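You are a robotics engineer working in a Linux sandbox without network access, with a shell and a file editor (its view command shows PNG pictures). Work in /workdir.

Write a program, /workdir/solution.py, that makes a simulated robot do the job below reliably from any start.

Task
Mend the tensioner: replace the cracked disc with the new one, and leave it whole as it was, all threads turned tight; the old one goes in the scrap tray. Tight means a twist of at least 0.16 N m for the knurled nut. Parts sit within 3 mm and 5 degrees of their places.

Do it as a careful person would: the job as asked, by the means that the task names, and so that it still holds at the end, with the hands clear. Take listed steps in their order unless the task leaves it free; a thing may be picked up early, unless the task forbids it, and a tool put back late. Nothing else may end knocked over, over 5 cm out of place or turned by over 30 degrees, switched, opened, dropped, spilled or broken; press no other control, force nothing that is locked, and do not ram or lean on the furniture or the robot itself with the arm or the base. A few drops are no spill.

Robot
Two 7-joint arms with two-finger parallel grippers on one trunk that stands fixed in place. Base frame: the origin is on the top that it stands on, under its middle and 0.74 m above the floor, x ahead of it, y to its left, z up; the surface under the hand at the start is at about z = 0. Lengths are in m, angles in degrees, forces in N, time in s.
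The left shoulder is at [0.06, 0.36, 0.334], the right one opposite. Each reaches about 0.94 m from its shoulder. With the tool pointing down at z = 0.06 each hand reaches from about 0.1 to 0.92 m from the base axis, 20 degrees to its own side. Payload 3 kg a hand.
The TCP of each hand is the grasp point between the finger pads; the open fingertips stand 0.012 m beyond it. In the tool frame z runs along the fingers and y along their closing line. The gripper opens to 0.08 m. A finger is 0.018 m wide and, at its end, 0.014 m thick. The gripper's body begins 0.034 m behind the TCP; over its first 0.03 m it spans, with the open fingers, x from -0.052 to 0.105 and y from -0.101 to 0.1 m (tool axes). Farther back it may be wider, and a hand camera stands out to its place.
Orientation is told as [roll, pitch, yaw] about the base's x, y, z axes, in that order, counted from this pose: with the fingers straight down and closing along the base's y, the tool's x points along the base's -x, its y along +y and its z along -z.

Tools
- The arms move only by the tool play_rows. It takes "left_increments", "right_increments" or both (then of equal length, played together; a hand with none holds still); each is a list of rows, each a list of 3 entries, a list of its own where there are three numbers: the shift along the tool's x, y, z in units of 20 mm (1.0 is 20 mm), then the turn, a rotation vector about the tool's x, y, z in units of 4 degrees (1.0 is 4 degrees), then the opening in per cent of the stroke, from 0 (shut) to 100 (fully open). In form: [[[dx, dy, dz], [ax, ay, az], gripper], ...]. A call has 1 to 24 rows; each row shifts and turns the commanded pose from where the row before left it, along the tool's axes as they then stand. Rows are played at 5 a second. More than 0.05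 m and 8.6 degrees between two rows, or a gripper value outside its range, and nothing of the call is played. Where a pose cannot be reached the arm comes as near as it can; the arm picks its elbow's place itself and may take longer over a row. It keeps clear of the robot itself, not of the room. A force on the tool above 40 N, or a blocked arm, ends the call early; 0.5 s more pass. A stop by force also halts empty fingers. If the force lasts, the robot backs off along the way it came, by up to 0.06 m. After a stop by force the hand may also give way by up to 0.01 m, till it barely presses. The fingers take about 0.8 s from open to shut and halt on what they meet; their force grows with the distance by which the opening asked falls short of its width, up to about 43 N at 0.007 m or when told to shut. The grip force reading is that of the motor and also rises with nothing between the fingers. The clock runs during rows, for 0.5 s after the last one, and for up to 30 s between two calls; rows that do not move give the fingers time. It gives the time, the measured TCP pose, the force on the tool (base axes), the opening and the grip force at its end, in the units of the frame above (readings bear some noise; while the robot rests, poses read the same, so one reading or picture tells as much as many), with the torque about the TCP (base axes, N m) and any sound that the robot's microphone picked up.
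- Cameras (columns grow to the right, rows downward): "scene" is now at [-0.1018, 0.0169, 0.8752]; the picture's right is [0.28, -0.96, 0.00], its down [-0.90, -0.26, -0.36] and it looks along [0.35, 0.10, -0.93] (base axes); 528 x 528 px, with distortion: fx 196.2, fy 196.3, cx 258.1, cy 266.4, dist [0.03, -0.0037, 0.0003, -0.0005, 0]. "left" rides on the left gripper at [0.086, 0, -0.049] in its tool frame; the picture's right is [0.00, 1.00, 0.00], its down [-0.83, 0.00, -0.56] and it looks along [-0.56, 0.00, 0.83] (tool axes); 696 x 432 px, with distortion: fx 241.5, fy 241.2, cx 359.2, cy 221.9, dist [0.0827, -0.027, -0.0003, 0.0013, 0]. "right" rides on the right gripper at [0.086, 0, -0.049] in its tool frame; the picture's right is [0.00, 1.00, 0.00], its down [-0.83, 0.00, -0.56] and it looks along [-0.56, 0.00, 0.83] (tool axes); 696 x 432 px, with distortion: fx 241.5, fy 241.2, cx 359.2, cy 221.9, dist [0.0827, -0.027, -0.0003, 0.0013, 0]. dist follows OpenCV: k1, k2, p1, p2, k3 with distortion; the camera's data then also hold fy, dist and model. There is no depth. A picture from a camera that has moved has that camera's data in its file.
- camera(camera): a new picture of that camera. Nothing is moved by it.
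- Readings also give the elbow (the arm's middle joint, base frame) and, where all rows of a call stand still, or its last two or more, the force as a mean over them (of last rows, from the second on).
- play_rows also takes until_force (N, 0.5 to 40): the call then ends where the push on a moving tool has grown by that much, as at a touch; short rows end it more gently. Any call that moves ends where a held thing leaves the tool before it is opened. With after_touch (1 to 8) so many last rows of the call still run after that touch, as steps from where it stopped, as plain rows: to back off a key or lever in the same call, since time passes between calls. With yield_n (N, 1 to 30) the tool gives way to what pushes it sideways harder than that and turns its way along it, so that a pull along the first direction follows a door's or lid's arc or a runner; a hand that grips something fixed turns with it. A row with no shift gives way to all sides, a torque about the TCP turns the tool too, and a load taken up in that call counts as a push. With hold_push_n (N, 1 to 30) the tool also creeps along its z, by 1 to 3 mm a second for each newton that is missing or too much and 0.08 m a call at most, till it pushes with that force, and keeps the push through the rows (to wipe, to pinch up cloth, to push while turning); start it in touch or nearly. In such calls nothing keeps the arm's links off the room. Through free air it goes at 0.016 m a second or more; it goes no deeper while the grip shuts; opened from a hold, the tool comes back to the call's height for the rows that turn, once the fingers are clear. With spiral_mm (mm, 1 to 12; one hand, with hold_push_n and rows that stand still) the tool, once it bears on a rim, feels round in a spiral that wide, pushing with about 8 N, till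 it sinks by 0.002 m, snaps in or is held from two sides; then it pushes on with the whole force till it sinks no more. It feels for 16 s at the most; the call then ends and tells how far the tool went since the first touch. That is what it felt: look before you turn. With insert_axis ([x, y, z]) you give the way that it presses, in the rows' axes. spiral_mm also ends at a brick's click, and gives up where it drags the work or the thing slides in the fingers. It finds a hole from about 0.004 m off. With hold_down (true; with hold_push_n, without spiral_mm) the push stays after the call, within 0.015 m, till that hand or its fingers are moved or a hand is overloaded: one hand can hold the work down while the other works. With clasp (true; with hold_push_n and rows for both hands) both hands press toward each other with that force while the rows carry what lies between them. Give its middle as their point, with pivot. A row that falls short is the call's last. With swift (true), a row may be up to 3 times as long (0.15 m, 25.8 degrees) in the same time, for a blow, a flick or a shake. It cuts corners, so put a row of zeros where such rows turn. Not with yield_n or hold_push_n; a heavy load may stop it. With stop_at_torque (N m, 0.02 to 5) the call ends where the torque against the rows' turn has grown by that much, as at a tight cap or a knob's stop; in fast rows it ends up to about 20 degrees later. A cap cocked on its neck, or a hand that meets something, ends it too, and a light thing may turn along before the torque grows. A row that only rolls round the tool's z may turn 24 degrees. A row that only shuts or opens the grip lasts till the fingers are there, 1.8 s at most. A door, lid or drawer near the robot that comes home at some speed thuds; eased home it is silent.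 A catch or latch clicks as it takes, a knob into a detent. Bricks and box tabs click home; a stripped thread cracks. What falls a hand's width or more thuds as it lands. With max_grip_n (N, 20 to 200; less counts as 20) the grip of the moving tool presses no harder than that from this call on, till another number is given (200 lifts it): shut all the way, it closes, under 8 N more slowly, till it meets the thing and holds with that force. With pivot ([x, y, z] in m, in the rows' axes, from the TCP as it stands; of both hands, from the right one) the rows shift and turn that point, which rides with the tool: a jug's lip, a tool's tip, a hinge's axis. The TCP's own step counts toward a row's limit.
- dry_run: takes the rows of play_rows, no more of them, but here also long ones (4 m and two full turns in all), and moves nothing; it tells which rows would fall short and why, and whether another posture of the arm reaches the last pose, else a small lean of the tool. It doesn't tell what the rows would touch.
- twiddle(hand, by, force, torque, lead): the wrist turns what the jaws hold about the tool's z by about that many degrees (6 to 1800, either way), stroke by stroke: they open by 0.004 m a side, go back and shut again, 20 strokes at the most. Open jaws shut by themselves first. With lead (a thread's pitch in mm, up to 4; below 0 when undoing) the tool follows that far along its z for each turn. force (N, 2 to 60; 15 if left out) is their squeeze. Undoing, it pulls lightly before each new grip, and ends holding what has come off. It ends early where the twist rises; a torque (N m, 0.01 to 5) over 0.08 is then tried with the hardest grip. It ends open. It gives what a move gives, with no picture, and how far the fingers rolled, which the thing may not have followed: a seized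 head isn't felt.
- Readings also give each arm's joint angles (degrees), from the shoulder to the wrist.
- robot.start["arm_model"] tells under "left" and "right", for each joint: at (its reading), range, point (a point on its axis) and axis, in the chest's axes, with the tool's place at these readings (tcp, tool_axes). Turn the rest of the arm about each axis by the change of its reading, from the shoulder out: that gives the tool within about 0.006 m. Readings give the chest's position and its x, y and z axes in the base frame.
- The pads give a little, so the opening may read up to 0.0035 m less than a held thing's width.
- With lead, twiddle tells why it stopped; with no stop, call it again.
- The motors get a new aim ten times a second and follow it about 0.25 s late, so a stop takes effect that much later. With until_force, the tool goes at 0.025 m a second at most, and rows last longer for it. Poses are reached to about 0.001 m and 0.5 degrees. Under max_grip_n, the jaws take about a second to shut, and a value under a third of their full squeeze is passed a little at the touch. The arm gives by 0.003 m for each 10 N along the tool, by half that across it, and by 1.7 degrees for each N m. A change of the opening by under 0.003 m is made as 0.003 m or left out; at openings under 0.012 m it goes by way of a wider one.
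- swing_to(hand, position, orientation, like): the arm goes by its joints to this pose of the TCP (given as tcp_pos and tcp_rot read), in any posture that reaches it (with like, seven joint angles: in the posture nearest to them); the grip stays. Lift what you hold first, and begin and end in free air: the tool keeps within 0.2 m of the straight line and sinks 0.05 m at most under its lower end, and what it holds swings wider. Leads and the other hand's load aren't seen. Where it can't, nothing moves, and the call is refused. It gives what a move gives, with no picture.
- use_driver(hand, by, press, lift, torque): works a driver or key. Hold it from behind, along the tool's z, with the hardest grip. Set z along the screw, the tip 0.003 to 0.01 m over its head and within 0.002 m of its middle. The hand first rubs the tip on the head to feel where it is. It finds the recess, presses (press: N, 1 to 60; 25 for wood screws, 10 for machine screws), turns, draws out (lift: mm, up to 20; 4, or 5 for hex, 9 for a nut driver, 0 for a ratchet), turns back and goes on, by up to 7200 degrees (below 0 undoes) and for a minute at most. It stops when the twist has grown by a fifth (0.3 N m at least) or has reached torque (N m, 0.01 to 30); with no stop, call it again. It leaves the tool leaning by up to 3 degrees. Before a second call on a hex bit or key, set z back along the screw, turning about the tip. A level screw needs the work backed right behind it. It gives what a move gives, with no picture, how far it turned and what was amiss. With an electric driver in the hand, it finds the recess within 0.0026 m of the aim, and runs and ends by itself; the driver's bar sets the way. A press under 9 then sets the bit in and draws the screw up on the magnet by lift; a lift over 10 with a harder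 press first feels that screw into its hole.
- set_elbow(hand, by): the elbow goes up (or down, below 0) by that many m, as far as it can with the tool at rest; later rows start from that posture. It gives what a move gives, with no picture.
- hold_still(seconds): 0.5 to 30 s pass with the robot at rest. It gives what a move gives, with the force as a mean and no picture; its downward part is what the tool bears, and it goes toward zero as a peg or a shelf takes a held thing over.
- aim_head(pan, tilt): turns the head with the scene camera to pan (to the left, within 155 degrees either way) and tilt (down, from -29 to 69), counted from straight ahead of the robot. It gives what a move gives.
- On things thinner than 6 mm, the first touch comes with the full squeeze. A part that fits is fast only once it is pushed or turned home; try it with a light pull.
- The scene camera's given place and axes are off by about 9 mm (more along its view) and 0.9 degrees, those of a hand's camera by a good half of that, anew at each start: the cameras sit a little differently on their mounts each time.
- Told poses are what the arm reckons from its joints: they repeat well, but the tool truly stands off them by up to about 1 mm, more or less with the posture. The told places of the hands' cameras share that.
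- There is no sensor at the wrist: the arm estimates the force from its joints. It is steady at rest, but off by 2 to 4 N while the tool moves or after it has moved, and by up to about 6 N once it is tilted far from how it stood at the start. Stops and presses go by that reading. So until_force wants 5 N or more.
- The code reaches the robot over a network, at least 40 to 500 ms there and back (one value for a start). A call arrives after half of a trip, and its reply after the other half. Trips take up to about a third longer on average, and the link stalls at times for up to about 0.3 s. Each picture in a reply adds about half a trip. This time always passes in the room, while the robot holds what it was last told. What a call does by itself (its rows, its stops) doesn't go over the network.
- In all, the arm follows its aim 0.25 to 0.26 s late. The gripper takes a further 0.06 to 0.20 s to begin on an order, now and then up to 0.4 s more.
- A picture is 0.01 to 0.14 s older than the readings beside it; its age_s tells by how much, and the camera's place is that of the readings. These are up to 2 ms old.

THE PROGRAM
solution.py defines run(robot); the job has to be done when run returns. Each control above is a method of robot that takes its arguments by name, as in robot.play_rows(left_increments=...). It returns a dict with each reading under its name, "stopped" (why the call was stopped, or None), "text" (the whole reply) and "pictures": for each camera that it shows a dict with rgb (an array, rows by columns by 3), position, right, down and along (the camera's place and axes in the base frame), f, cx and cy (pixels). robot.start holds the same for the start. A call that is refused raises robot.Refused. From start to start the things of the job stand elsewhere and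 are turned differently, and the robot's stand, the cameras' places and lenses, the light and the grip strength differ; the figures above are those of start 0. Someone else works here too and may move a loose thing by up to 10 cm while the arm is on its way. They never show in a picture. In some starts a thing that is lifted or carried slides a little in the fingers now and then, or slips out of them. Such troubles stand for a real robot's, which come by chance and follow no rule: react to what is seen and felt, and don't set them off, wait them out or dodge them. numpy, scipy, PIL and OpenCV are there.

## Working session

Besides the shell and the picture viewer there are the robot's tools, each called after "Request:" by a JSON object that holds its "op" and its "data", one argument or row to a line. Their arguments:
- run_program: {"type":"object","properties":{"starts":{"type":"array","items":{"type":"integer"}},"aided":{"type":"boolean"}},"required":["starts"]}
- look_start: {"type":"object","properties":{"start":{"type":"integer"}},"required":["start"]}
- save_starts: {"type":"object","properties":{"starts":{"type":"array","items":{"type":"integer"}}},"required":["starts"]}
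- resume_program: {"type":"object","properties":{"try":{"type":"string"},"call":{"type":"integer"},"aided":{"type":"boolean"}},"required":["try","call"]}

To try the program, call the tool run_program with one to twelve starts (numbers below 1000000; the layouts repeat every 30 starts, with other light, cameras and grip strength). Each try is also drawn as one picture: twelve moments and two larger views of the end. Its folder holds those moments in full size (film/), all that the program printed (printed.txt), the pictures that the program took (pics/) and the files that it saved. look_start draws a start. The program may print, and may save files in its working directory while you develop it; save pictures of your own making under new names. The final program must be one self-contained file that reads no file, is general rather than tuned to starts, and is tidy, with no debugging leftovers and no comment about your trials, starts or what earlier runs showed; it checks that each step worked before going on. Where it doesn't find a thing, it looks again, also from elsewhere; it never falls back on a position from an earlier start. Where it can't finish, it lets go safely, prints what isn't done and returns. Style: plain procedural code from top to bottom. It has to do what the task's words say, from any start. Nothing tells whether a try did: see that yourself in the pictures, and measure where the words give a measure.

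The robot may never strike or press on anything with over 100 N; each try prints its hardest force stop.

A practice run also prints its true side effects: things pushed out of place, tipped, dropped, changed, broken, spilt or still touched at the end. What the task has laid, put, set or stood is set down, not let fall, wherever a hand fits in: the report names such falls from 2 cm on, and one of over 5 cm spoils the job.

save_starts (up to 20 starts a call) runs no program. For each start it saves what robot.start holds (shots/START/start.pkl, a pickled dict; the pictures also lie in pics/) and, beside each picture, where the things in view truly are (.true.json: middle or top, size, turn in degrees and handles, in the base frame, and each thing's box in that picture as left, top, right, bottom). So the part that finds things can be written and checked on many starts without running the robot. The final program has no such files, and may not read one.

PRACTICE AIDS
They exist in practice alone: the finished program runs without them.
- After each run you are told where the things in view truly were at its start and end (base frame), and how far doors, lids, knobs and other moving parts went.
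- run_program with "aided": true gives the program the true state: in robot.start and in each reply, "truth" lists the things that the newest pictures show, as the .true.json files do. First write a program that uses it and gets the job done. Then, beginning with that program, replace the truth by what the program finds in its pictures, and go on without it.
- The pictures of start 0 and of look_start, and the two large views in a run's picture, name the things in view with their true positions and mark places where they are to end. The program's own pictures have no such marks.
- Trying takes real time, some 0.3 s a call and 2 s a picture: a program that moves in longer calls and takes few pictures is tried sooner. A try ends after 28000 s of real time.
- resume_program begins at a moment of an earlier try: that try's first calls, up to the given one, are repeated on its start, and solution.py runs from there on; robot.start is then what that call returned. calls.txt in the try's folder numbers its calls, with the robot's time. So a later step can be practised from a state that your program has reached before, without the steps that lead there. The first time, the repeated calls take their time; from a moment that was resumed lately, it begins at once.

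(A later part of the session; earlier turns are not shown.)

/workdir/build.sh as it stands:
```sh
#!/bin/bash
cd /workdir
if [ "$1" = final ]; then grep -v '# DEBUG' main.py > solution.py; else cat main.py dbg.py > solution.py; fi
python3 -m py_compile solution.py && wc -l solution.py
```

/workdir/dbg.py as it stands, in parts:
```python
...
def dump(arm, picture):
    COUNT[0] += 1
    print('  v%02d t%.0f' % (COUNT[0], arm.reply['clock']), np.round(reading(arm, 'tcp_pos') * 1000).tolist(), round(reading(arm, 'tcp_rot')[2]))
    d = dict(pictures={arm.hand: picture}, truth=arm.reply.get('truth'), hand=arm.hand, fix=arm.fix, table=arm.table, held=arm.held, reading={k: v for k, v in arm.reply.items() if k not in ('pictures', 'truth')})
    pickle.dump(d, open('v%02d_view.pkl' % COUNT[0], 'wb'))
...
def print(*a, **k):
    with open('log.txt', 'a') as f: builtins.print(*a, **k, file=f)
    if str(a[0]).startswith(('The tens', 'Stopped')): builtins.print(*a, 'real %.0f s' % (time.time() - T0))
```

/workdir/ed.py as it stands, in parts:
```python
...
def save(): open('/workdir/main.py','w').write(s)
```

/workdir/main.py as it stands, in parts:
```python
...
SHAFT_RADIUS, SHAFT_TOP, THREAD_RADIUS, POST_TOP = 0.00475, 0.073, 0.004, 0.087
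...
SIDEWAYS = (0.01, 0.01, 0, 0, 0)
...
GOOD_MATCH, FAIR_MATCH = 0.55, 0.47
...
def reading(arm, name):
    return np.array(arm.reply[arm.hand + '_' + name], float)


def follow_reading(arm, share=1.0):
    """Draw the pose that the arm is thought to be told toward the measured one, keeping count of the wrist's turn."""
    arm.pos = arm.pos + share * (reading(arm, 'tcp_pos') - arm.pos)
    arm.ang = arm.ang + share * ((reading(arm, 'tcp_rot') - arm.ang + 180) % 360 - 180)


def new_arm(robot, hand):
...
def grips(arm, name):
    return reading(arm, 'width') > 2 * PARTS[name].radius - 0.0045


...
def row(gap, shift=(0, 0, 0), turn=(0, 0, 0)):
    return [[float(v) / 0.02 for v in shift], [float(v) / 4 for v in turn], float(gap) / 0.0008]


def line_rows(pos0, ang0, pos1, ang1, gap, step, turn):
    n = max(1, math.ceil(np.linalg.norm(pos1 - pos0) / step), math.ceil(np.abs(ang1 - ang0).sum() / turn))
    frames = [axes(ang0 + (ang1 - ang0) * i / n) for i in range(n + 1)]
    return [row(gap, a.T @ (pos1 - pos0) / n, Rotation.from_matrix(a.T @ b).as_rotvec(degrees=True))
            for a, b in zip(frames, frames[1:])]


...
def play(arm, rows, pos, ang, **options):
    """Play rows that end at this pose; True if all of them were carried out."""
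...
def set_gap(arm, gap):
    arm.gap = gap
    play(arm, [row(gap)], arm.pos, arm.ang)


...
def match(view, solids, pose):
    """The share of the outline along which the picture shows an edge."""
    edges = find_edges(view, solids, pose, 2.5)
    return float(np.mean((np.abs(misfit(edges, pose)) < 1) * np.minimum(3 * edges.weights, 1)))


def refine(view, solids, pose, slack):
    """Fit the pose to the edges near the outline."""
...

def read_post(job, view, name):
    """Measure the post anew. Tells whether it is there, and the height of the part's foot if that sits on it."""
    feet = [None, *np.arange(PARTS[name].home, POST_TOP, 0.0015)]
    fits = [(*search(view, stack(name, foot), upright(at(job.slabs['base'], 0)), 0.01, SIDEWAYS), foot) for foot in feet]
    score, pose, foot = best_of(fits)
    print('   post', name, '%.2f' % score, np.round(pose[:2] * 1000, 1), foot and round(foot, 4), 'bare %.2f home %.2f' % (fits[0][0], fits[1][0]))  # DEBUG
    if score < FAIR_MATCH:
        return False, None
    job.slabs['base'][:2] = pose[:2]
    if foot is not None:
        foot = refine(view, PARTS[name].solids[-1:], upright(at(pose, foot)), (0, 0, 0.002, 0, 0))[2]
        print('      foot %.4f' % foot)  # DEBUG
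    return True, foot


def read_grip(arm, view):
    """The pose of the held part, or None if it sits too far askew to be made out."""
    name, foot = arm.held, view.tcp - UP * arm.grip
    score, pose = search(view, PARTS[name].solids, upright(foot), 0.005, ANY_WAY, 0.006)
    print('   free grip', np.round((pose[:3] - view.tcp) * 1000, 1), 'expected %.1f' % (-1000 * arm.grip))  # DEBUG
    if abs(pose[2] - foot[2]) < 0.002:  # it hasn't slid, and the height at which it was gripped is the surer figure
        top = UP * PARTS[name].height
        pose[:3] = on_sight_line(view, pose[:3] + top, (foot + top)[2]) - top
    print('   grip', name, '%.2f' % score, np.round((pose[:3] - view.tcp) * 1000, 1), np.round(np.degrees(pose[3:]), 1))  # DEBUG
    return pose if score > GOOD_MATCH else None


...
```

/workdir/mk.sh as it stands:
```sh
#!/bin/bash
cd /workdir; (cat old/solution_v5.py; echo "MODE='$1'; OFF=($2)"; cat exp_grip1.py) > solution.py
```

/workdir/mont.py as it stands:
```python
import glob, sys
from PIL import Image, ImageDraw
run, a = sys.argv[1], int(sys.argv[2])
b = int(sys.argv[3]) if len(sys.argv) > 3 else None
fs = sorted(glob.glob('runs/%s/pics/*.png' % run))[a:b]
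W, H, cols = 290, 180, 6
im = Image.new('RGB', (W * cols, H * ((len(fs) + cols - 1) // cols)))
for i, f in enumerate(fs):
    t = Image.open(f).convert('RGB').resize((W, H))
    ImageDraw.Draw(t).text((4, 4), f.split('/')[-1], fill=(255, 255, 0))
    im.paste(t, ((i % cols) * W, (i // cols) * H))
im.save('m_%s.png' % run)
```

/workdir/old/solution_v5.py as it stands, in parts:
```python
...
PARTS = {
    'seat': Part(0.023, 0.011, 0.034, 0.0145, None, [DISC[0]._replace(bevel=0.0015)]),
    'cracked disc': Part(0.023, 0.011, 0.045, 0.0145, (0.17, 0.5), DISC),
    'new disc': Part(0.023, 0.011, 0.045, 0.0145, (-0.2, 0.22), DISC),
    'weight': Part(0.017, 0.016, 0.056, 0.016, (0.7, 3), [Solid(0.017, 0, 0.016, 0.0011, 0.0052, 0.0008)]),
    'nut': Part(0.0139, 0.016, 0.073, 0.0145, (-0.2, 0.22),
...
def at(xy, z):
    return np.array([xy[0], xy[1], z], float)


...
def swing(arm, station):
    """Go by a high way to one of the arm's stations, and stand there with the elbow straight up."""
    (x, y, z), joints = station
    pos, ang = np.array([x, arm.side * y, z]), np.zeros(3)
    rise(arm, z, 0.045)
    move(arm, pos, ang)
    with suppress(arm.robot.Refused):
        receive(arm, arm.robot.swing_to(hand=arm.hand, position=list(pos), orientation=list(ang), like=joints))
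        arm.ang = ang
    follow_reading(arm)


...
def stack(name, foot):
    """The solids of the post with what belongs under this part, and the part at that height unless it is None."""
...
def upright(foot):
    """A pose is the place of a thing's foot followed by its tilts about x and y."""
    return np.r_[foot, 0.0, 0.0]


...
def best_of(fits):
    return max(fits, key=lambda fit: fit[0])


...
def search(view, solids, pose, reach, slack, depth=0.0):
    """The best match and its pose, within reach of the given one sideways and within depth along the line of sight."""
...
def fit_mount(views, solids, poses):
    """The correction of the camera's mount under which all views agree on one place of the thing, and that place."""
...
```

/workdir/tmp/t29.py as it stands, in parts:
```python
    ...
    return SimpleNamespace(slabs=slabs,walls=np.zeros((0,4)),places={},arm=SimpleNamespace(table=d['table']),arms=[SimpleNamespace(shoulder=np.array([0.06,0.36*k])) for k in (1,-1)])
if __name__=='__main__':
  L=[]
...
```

View /workdir/m_037_start57.png

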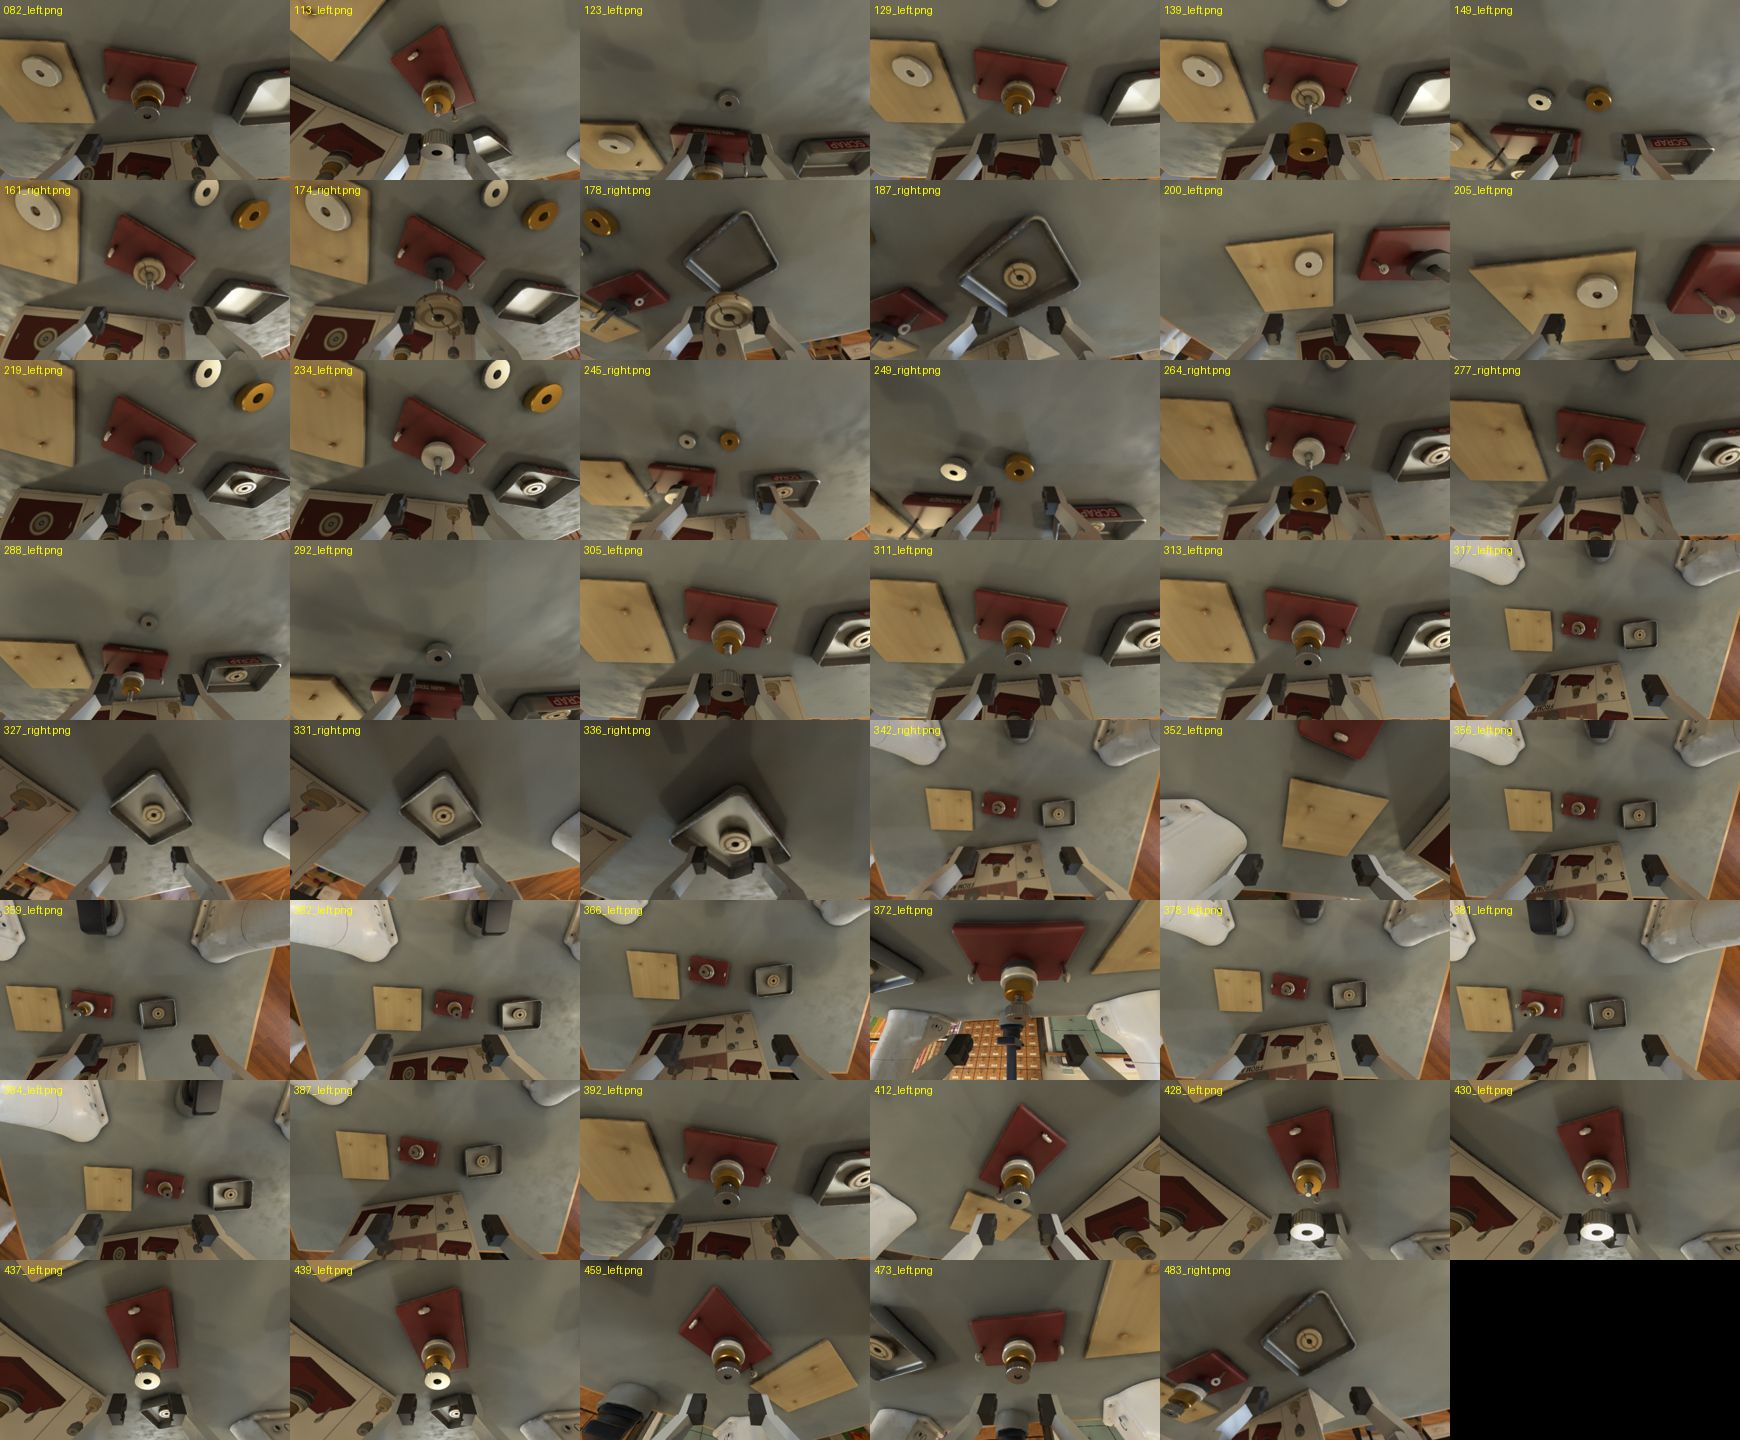

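```bash
cd /workdir && cat > off57.py <<'E'
import json, numpy as np, cv2, glob, importlib.util, sys
from types import SimpleNamespace
from PIL import Image
spec=importlib.util.spec_from_file_location('s','old/solution_v5.py'); s=importlib.util.module_from_spec(spec); spec.loader.exec_module(s)
def load(f, fix):
    j=json.load(open(f.replace('.png','.json')))
    j['rgb']=np.array(Image.open(f).convert('RGB'))
    fr=np.array([j[a] for a in ('right','down','along')]).T
    tcp=np.array(j['position'])-fr@s.CAMERA_MOUNT
    return SimpleNamespace(picture=j,tcp=tcp,fix=fix,rgb=cv2.GaussianBlur(j['rgb'].astype(np.float32),(0,0),0.7))
def calib(run, hand):
    fs=[f for f in sorted(glob.glob('runs/%s/pics/*_%s.png'%(run,hand))) if not f.split('/')[-1].startswith('000')][1:5]
    views=[load(f,np.zeros(6)) for f in fs]
    solids=s.stack('nut',0.073); post=s.at(views[0].tcp,0)
    fix,pose=s.fit_mount(views,solids,[s.search(v,solids,s.upright(post),0.028,s.UPRIGHT,0.015)[1] for v in views])
    return fix,pose
if __name__=='__main__':
    run='037_start57'
    fix,pose=calib(run,'left'); print(np.round(fix,4),pose)
    tiles=[]
    for n in ['311','313','392','412','437','439']:
        v=load('runs/%s/pics/%s_left.png'%(run,n),fix)
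        feet=[None,*np.arange(0.073,0.0925,0.0015)]
        fits=[(*s.search(v,s.stack('nut',f),s.upright(s.at(v.tcp,0)),0.01,s.SIDEWAYS),f) for f in feet]
        print(n,' '.join('%s:%.2f'%(f and round(f*1000,1),sc) for sc,p,f in fits))
        sc,p,f=s.best_of(fits[1:])
        sc2,p2=s.search(v,s.PARTS['nut'].solids,s.upright(s.at(p,f)),0.004,s.ANY_WAY,0.003)
        print('    nut alone %.2f'%sc2, np.round((p2[:3]-s.at(p,0))*1000,1), np.round(np.degrees(p2[3:]),1))
        tiles.append(cv2.resize(v.picture['rgb'][170:350,280:440],None,fx=3,fy=3,interpolation=cv2.INTER_CUBIC))
    Image.fromarray(np.vstack([np.hstack(tiles[:3]),np.hstack(tiles[3:])])).save('z57.png')
E
python3 off57.py; sed -n 255,275p runs/037_start57/calls.txt
```

```text
[ 0.0022 -0.0027  0.0071  0.005  -0.0015 -0.0014] [ 0.28293967 -0.07682588  0.          0.          0.        ]
311 None:0.80 73.0:0.63 74.5:0.61 76.0:0.65 77.5:0.63 79.0:0.62 80.5:0.79 82.0:0.76 83.5:0.60 85.0:0.59 86.5:0.61 88.0:0.60 89.5:0.59 91.0:0.64 92.5:0.66
    nut alone 0.78 [-0.1  0.1 80.6] [-0.2  1.5]
313 None:0.80 73.0:0.62 74.5:0.62 76.0:0.64 77.5:0.64 79.0:0.62 80.5:0.77 82.0:0.75 83.5:0.62 85.0:0.59 86.5:0.61 88.0:0.61 89.5:0.59 91.0:0.64 92.5:0.66
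    nut alone 0.78 [-0.1  0.1 80.6] [-0.7  1.6]
392 None:0.80 73.0:0.63 74.5:0.61 76.0:0.62 77.5:0.65 79.0:0.61 80.5:0.81 82.0:0.69 83.5:0.60 85.0:0.55 86.5:0.59 88.0:0.55 89.5:0.59 91.0:0.59 92.5:0.65
    nut alone 0.77 [ 0.3  0.1 80.3] [-0.2  1.4]
412 None:0.79 73.0:0.62 74.5:0.62 76.0:0.62 77.5:0.61 79.0:0.61 80.5:0.86 82.0:0.66 83.5:0.64 85.0:0.58 86.5:0.63 88.0:0.61 89.5:0.66 91.0:0.59 92.5:0.63
    nut alone 0.93 [ 0.6 -0.2 80.3] [ 0.2 -0.7]
437 None:0.67 73.0:0.58 74.5:0.61 76.0:0.59 77.5:0.56 79.0:0.47 80.5:0.80 82.0:0.71 83.5:0.56 85.0:0.52 86.5:0.55 88.0:0.53 89.5:0.57 91.0:0.53 92.5:0.57
    nut alone 0.86 [ 0.3  0.4 80.5] [ 0.7 -0.4]
439 None:0.68 73.0:0.58 74.5:0.60 76.0:0.59 77.5:0.57 79.0:0.47 80.5:0.82 82.0:0.71 83.5:0.56 85.0:0.52 86.5:0.54 88.0:0.55 89.5:0.54 91.0:0.51 92.5:0.58
    nut alone 0.88 [ 0.3  0.6 80.4] [ 1.1 -0.4]
255 468.2 s play_rows
256 469.2 s play_rows
257 470.2 s play_rows
258 471.6 s play_rows
259 472.9 s hold_still
260 475.3 s play_rows
261 475.6 s dry_run
262 478.1 s play_rows
263 479.4 s hold_still
264 479.7 s camera
265 481.7 s play_rows
266 484.1 s play_rows
267 485.3 s play_rows
268 486.5 s play_rows
269 487.8 s hold_still
270 488.1 s camera
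271 490.1 s hold_still
272 490.3 s camera
273 492.7 s play_rows
274 494.5 s play_rows
275 495.8 s hold_still
```

View /workdir/z57.png

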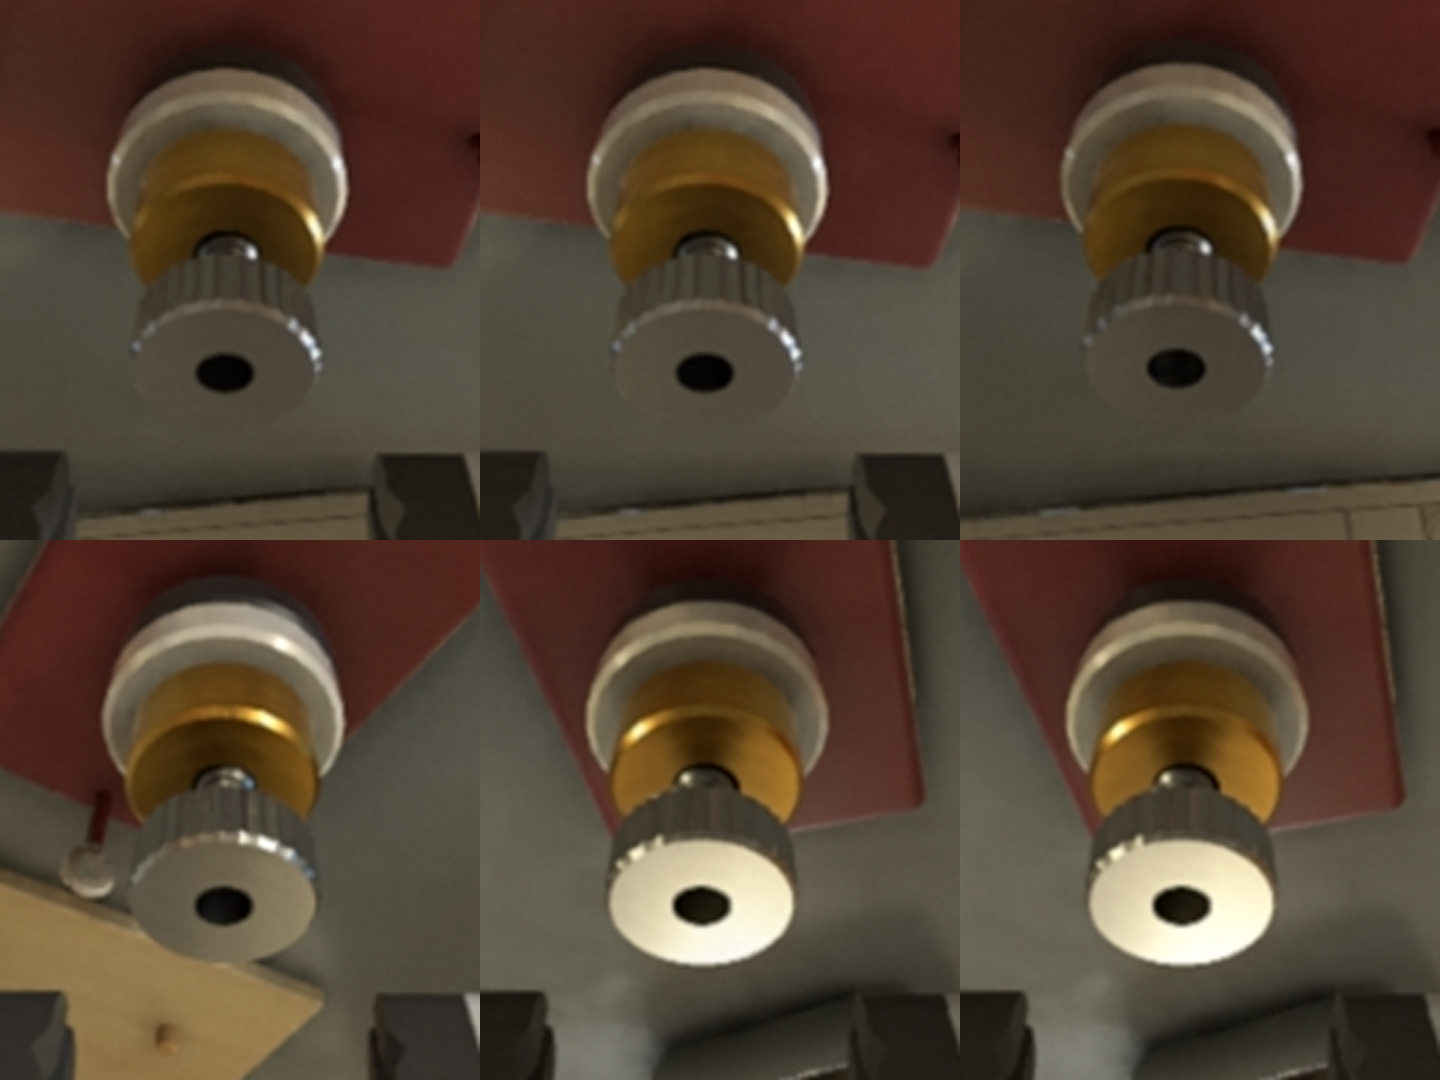

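```bash
cd /workdir && nproc && ls -d runs/*/ | wc -l && for r in $(ls runs | cut -d_ -f1 | sort -u); do n=$(cat runs/${r}_*/log.txt 2>/dev/null | grep -c '^   post'); p=$(ls runs/${r}_*/v*_view.pkl 2>/dev/null | wc -l); [ $n -gt 0 ] && echo -n "$r:$n/$p "; done; echo; grep -B2 -A1 '^   post' runs/*_start45/log.txt | head -24 | cut -c1-170
```

```text
2
137
018:119/338 019:36/142 020:73/341 022:30/30 023:21/21 024:94/441 026:91/401 028:50/614 029:52/675 030:139/582 grep: runs/*_start45/log.txt: No such file or directory
```

```bash
cd /workdir && ls -d runs/0{18,19,20,24,26,28,29,30,31,32,33}_* | tr '\n' ' '; echo; d=$(ls -d runs/030_* | head -1); grep -B1 -A1 '^   post' $d/log.txt | head -16 | cut -c1-150; python3 - <<E
import pickle
d=pickle.load(open('$d/v12_view.pkl','rb')); print(d.keys(), d['fix'], d['held'])
E
```

```text
runs/018_start31 runs/018_start32 runs/018_start33 runs/018_start34 runs/018_start36 runs/018_start37 runs/018_start39 runs/018_start65 runs/019_start0 runs/019_start2 runs/019_start3 runs/019_start6 runs/019_start7 runs/019_start8 runs/020_start0 runs/020_start10 runs/020_start2 runs/020_start3 runs/020_start6 runs/020_start7 runs/020_start8 runs/020_start9 runs/024_start0 runs/024_start10 runs/024_start11 runs/024_start2 runs/024_start3 runs/024_start6 runs/024_start7 runs/024_start8 runs/026_start0 runs/026_start10 runs/026_start11 runs/026_start13 runs/026_start14 runs/026_start25 runs/026_start4 runs/026_start5 runs/028_start11 runs/028_start12 runs/028_start18 runs/028_start2 runs/028_start20 runs/028_start22 runs/028_start3 runs/028_start8 runs/029_start12 runs/029_start18 runs/029_start2 runs/029_start20 runs/029_start3 runs/029_start9 runs/030_start1 runs/030_start10 runs/030_start13 runs/030_start14 runs/030_start15 runs/030_start16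 runs/030_start4 runs/030_start5 runs/030_start7 runs/030_start9 runs/031_start3 runs/032_start40 runs/032_start41 runs/032_start42 runs/032_start43 runs/032_start44 runs/032_start45 runs/032_start46 runs/032_start47 runs/032_start48 runs/032_start49 runs/033_start44 
  v11 t93 [290.0, -17.0, 125.0] 0
   post nut 0.82 [289.1 -16.9] 0.073 bare 0.70 home 0.82
      foot 0.0731
--
  v12 t172 [289.0, -17.0, 125.0] 172
   post nut 0.80 [289.1 -17.2] None bare 0.80 home 0.55
INJECT nut 5 of 9
--
  v13 t182 [290.0, -17.0, 125.0] 0
   post nut 0.86 [289.2 -17. ] None bare 0.86 home 0.57
  v14 t186 [280.0, -1.0, 350.0] 0
--
  v20 t252 [288.0, -18.0, 124.0] 0
   post weight 0.87 [289.3 -16.6] 0.056 bare 0.72 home 0.87
      foot 0.0558
--
dict_keys(['pictures', 'truth', 'hand', 'fix', 'table', 'held', 'reading']) [0.005759   0.00036301 0.01521958 0.00287971 0.00524543 0.01154054] nut
```

```bash
cd /workdir && cat > poststat.py <<'E'
import re, glob, pickle, numpy as np, cv2, sys
from types import SimpleNamespace
from multiprocessing import Pool
from off57 import s
cv2.setNumThreads(1)
def items():
    out=[]
    for log in sorted(glob.glob('runs/0[123]*/log.txt')):
        d=log[:-8]
        if int(d[5:8]) not in (18,19,20,24,26,30): continue
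        v=None
        for l in open(log):
            m=re.match(r'  v(\d+) t',l)
            if m: v=int(m.group(1))
            m=re.match(r'   post (.*?) (\d\.\d\d) \[\s*(\S+)\s+(\S+)\s*\] (\S+) bare',l)
            if m and float(m.group(2))>0.5:
                out.append(('%s/v%02d_view.pkl'%(d,v),m.group(1),(float(m.group(3))/1000,float(m.group(4))/1000),None if m.group(5)=='None' else float(m.group(5))))
    return out
def view_of(f):
    d=pickle.load(open(f,'rb')); p=d['pictures'][d['hand']]
    return SimpleNamespace(picture=p,tcp=np.array(d['reading'][d['hand']+'_tcp_pos']),fix=d['fix'],rgb=cv2.GaussianBlur(p['rgb'].astype(np.float32),(0,0),0.7))
def measure(v,name,xy):
    feet=[None,*np.arange(s.PARTS[name].home,s.POST_TOP,0.0015)]
    fits=[(*s.search(v,s.stack(name,f),s.upright(s.at(xy,0)),0.003,s.SIDEWAYS),f) for f in feet]
    sc,p,f=s.best_of(fits[1:])
    own=s.search(v,s.PARTS[name].solids,s.upright(s.at(p,f)),0,(0.0005,0.0005,0.002,0,0))[0]
    return dict(bare=fits[0][0],bare_pose=fits[0][1],sc=sc,pose=p,foot=f,own=own)
def work(it):
    f,name,xy,label=it
    try: return dict(f=f,name=name,label=label,**measure(view_of(f),name,xy))
    except Exception as e: return None
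if __name__=='__main__':
    its=items(); print(len(its),flush=True)
    with Pool(2) as p: res=[r for r in p.map(work,its,4) if r]
    pickle.dump(res,open('poststat.pkl','wb')); print(len(res))
E
time OMP_NUM_THREADS=1 OPENBLAS_NUM_THREADS=1 python3 poststat.py && python3 - <<'E'
import pickle, numpy as np
R=pickle.load(open('/workdir/poststat.pkl','rb'))
for name in ['nut','weight','cracked disc','new disc']:
    for on in (True,False):
        r=[x for x in R if x['name']==name and (x['label'] is not None)==on]
        if not r: continue
        d=np.sort([x['sc']-x['bare'] for x in r]); o=np.sort([x['own'] for x in r])
        print(name,'on' if on else 'bare',len(r),'diff',np.round(d[:4],2),np.round(d[-4:],2),'own',np.round(o[:4],2),np.round(o[-4:],2))
E
```

```text
551
551
nut on 162 diff [0.01 0.04 0.05 0.05] [0.22 0.22 0.22 0.24] own [0.7  0.77 0.77 0.78] [0.98 0.98 0.98 0.98]
nut bare 86 diff [-0.29 -0.29 -0.28 -0.28] [-0.13 -0.12 -0.1  -0.08] own [0.1  0.11 0.11 0.11] [0.41 0.42 0.47 0.48]
weight on 75 diff [0.07 0.07 0.08 0.09] [0.19 0.2  0.2  0.23] own [0.66 0.66 0.68 0.68] [0.87 0.87 0.88 0.91]
weight bare 83 diff [-0.32 -0.3  -0.3  -0.3 ] [-0.11 -0.11 -0.1  -0.09] own [0.24 0.24 0.26 0.26] [0.58 0.59 0.59 0.62]
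cracked disc on 40 diff [0.15 0.15 0.16 0.18] [0.3  0.3  0.32 0.33] own [0.71 0.73 0.74 0.75] [0.82 0.83 0.83 0.85]
cracked disc bare 42 diff [-0.36 -0.34 -0.33 -0.33] [-0.16 -0.13 -0.12 -0.07] own [0.24 0.24 0.27 0.28] [0.53 0.53 0.56 0.58]
new disc on 29 diff [0.23 0.24 0.24 0.26] [0.35 0.35 0.35 0.37] own [0.75 0.79 0.8  0.8 ] [0.86 0.87 0.88 0.88]
new disc bare 34 diff [-0.36 -0.35 -0.33 -0.32] [-0.18 -0.18 -0.17 -0.06] own [0.25 0.26 0.28 0.29] [0.52 0.54 0.58 0.59]
real	2m33.177s
user	5m0.039s
sys	0m1.447s
```

```bash
cd /workdir && python3 mont.py 037_start60 13 && python3 - <<'E'
from PIL import Image
ims=[Image.open('/workdir/m_037_start%d.png'%s) for s in (51,58,60)]
im=Image.new('RGB',(ims[0].width,sum(i.height+12 for i in ims)),(255,255,255)); y=0
for i in ims: im.paste(i,(0,y)); y+=i.height+12
im=im.resize((int(im.width*0.68),int(im.height*0.68)),Image.LANCZOS); im.save('/workdir/m3.png'); print(im.size)
E
```

```text
(1183, 1982)
```

View /workdir/m3.png

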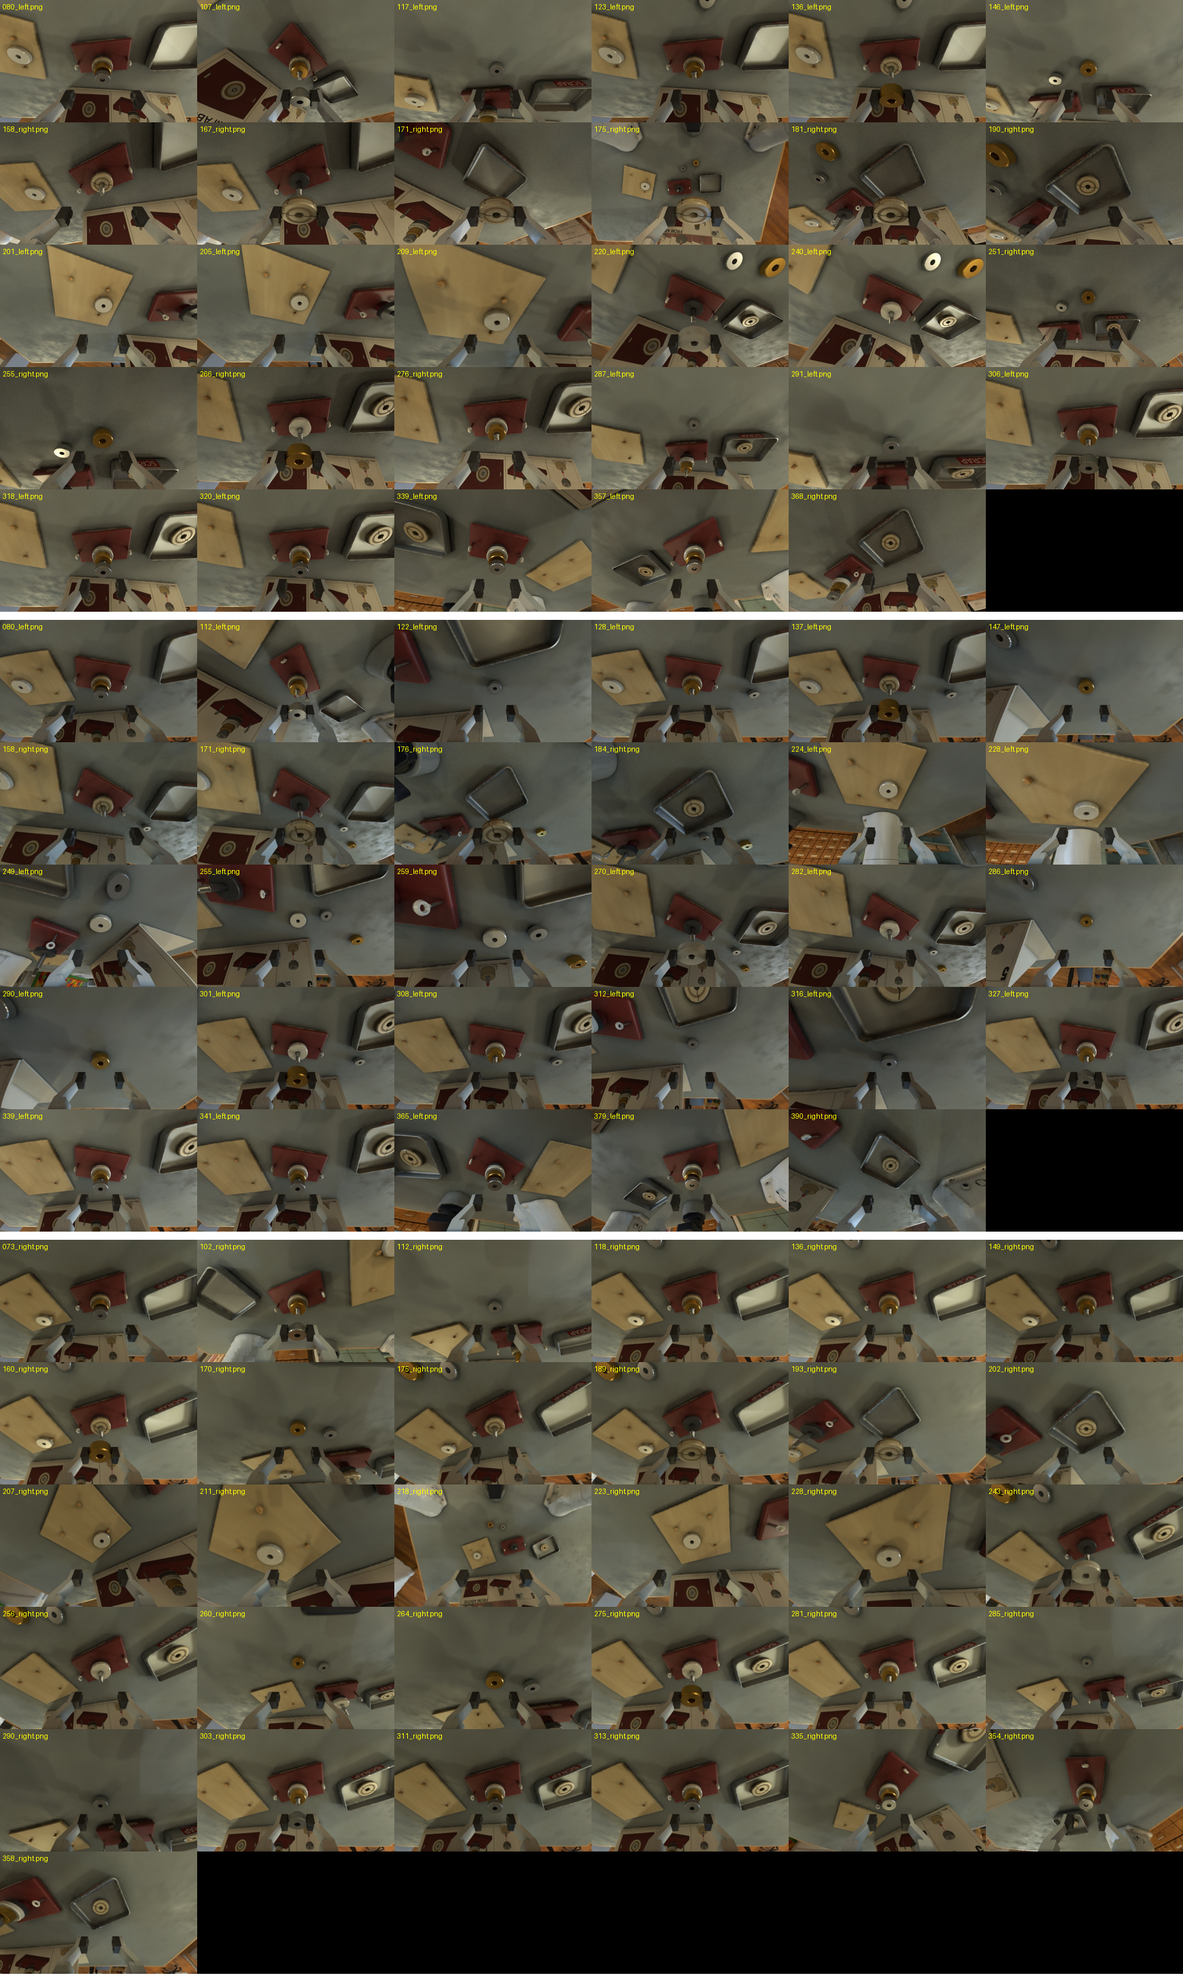

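```bash
cd /workdir && python3 - <<'E'
src=open('main.py').read()
a=src.index('def read_post('); b=src.index('def read_grip(')
new='''def read_post(job, view, name):
    """Measure the post anew. Tells whether it is there, and the height of the part's foot if that sits on it."""
    part, start = PARTS[name], upright(at(job.slabs['base'], 0))
    bare_score, bare = search(view, stack(name, None), start, 0.01, SIDEWAYS)
    score, pose, foot = best_of((*search(view, stack(name, foot), start, 0.01, SIDEWAYS), foot)
                                for foot in np.arange(part.home, POST_TOP, 0.0015))
    if max(score, bare_score) < FAIR_MATCH:
        print('   post', name, 'not there')  # DEBUG
        return False, None
    alone = refine(view, part.solids[-1:], upright(at(pose, foot)), (0, 0, 0.002, 0, 0))
    own_score = match(view, part.solids, alone)  # the rest of the stack looks much the same with and without the part
    sits = score - bare_score + own_score > GOOD_MATCH
    print('   post', name, sits, 'diff %.2f own %.2f foot %.4f' % (score - bare_score, own_score, alone[2]), np.round(pose[:2] * 1000, 1))  # DEBUG
    job.slabs['base'][:2] = (pose if sits else bare)[:2]
    return True, alone[2] if sits else None


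'''
open('main.py','w').write(src[:a]+new+src[b:])
E
cat > poststat2.py <<'E'
import pickle, numpy as np, glob
from poststat import s, view_of, measure
import off57
R=pickle.load(open('poststat.pkl','rb'))
def own2(v,name,x):
    part=s.PARTS[name]
    alone=s.refine(v,part.solids[-1:],s.upright(s.at(x['pose'],x['foot'])),(0,0,0.002,0,0))
    return s.match(v,part.solids,alone)
for x in R: x['own2']=own2(view_of(x['f']),x['name'],x)
fix,_=off57.calib('037_start57','left')
for n in ['311','313','392']:
    v=off57.load('runs/037_start57/pics/%s_left.png'%n,fix); x=measure(v,'nut',v.tcp); x.update(name='nut',label=0.08,f=n,own2=own2(v,'nut',x)); R.append(x)
for name in ['nut','weight','cracked disc','new disc']:
    for on in (True,False):
        r=[x for x in R if x['name']==name and (x['label'] is not None)==on]
        c=np.sort([x['sc']-x['bare']+x['own2'] for x in r])
        print(name,'on' if on else 'bare',len(r),np.round(c[:5] if on else c[-5:],2))
E
python3 poststat2.py
```

```text
nut on 165 [0.71 0.75 0.75 0.76 0.79]
nut bare 86 [0.23 0.27 0.29 0.31 0.38]
weight on 75 [0.72 0.76 0.78 0.78 0.79]
weight bare 83 [0.43 0.44 0.45 0.47 0.51]
cracked disc on 40 [0.88 0.9  0.91 0.95 0.96]
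cracked disc bare 42 [0.29 0.33 0.39 0.41 0.42]
new disc on 29 [1.03 1.05 1.05 1.05 1.07]
new disc bare 34 [0.26 0.28 0.31 0.33 0.36]
```

```bash
cd /workdir && sed -i 's/sits = score - bare_score + own_score > GOOD_MATCH$/sits = score - bare_score + own_score > GOOD_MATCH + 0.05/' main.py && grep -n 'sits = ' main.py && cat > exp_grip2.py <<'E'


def run(robot):
    import pickle
    arm = new_arm(robot, 'right')
    arm.gap = 0.046
    home = reading(arm, 'tcp_pos')
    rng = np.random.default_rng(2)
    out = []
    for i in range(150):
        if i % 2 == 0:
            off = rng.uniform(-1, 1, 3) * (0.0012, 0.001, 0.001)
        staged = (i // 2 + i) % 2
        rows = [row(0.046)] + line_rows(arm.pos, arm.ang, home + off, np.zeros(3), 0.046, 0.01, 8)
        play(arm, rows, home + off, np.zeros(3))
        follow_reading(arm, 0.5)
        before, rot, f0 = reading(arm, 'tcp_pos'), reading(arm, 'tcp_rot'), reading(arm, 'force')
        play(arm, [row(g) for g in ((0.036, 0.0325, 0.027) if staged else (0.027,))], arm.pos, arm.ang)
        out.append([staged, *(before - home), *(reading(arm, 'tcp_pos') - before), *(reading(arm, 'tcp_rot') - rot),
                    *(reading(arm, 'force') - f0), reading(arm, 'width'), reading(arm, 'grasp_force'), bool(arm.reply['stopped'])])
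        np.save('grips.npy', np.array(out, float))
    set_gap(arm, 0.046)
E
cat old/solution_v5.py exp_grip2.py > solution.py
```

```text
654:    sits = score - bare_score + own_score > GOOD_MATCH + 0.05
```

Request:
{"op": "resume_program", "data": {
  "try": "037_start50",
  "call": 104
}}

```text
start 50: the program ran to its end; ended at 686 s after 301 calls; force stops 0; side effects: none; picture: runs/050_start50/film.png
truly, at the start (base frame, m): tensioner base middle [0.323, -0.054, 0.043], turned -131.0 degrees; disc middle [0.348, -0.215, 0.014], turned 128.0 degrees; brass weight middle [0.323, -0.054, 0.064], turned -131.0 degrees; knurled nut middle [0.323, -0.054, 0.081], turned -131.0 degrees; cracked disc middle [0.323, -0.054, 0.05], turned -131.0 degrees; scrap tin top [0.276, 0.179, 0.004], turned -109.0 degrees; tensioner leaflet middle [0.527, -0.061, 0.133], turned -89.0 degrees; tensioner parts board middle [0.258, -0.261, 0.008], turned -110.0 degrees; scrap tray middle [0.276, 0.179, 0.013], turned -109.0 degrees
truly, at the end (base frame, m): tensioner base middle [0.324, -0.053, 0.043], turned -131.0 degrees; seat plate middle [0.325, -0.053, 0.039], turned -164.0 degrees; disc middle [0.348, -0.215, 0.014], turned 128.0 degrees; brass weight middle [0.324, -0.053, 0.064], turned -135.0 degrees; knurled nut middle [0.184, -0.045, 0.008], turned -136.0 degrees; cracked disc middle [0.325, -0.053, 0.05], turned -171.0 degrees; scrap tin top [0.276, 0.179, 0.004], turned -109.0 degrees; tensioner leaflet middle [0.527, -0.061, 0.133], turned -89.0 degrees; tensioner parts board middle [0.258, -0.261, 0.008], turned -110.0 degrees; scrap tray middle [0.276, 0.179, 0.013], turned -109.0 degrees
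```

```bash
cd /workdir && ./build.sh final && python3 - <<'E'
import numpy as np, glob
A=np.load(sorted(glob.glob('runs/*/grips.npy'))[-1])
for st in (0,1):
    a=A[A[:,0]==st]; j=a[:,4:7]*1000; xz=np.hypot(j[:,0],j[:,2])
    print('staged' if st else 'direct',len(a),'stops',a[:,-1].sum(),'xz jump median %.2f mean %.2f'%(np.median(xz),xz.mean()),'top',np.round(np.sort(xz)[-8:],1),'y',np.round(np.sort(abs(j[:,1]))[-4:],1),'grip %.1f'%a[:,-2].mean())
E
```

```text
1291 solution.py
direct 75 stops 0.0 xz jump median 0.14 mean 0.31 top [1.2 1.2 1.2 1.3 1.3 1.5 1.5 1.6] y [0.9 1.  1.1 1.2] grip 23.5
staged 75 stops 0.0 xz jump median 0.14 mean 0.26 top [0.6 0.7 0.7 0.8 0.8 1.  1.1 3.3] y [0.9 1.  1.  1.1] grip 23.4
```

```bash
cd /workdir && ./build.sh final && cp solution.py old/solution_v6.py && diff old/solution_v5.py solution.py; grep -n -i -E 'debug|note\(|dump\(|pickle|open\(' solution.py; awk 'length>129' solution.py | wc -l; python3 -m pyflakes solution.py 2>&1 | head
```

```text
1291 solution.py
637,640c637,641
<     feet = [None, *np.arange(PARTS[name].home, POST_TOP, 0.0015)]
<     fits = [(*search(view, stack(name, foot), upright(at(job.slabs['base'], 0)), 0.01, SIDEWAYS), foot) for foot in feet]
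<     score, pose, foot = best_of(fits)
<     if score < FAIR_MATCH:
---
>     part, start = PARTS[name], upright(at(job.slabs['base'], 0))
>     bare_score, bare = search(view, stack(name, None), start, 0.01, SIDEWAYS)
>     score, pose, foot = best_of((*search(view, stack(name, foot), start, 0.01, SIDEWAYS), foot)
>                                 for foot in np.arange(part.home, POST_TOP, 0.0015))
>     if max(score, bare_score) < FAIR_MATCH:
642,645c643,647
<     job.slabs['base'][:2] = pose[:2]
<     if foot is not None:
<         foot = refine(view, PARTS[name].solids[-1:], upright(at(pose, foot)), (0, 0, 0.002, 0, 0))[2]
<     return True, foot
---
>     alone = refine(view, part.solids[-1:], upright(at(pose, foot)), (0, 0, 0.002, 0, 0))
>     own_score = match(view, part.solids, alone)  # the rest of the stack looks much the same with and without the part
>     sits = score - bare_score + own_score > GOOD_MATCH + 0.05
>     job.slabs['base'][:2] = (pose if sits else bare)[:2]
>     return True, alone[2] if sits else None
574:def is_open(job, view, name, spot):
585:    for bore in [bore for bore in bores if is_open(job, view, name, bore)][:20]:
601:        likely = has_colour(view, job.arm.table, name, pose) and is_open(job, view, name, middle(name, pose))
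631:    changes = [point for point in changes if point[0] < FINGERS_SEEN_AT and is_open(job, view, name, point)]
0
python3.13: No module named pyflakes
```

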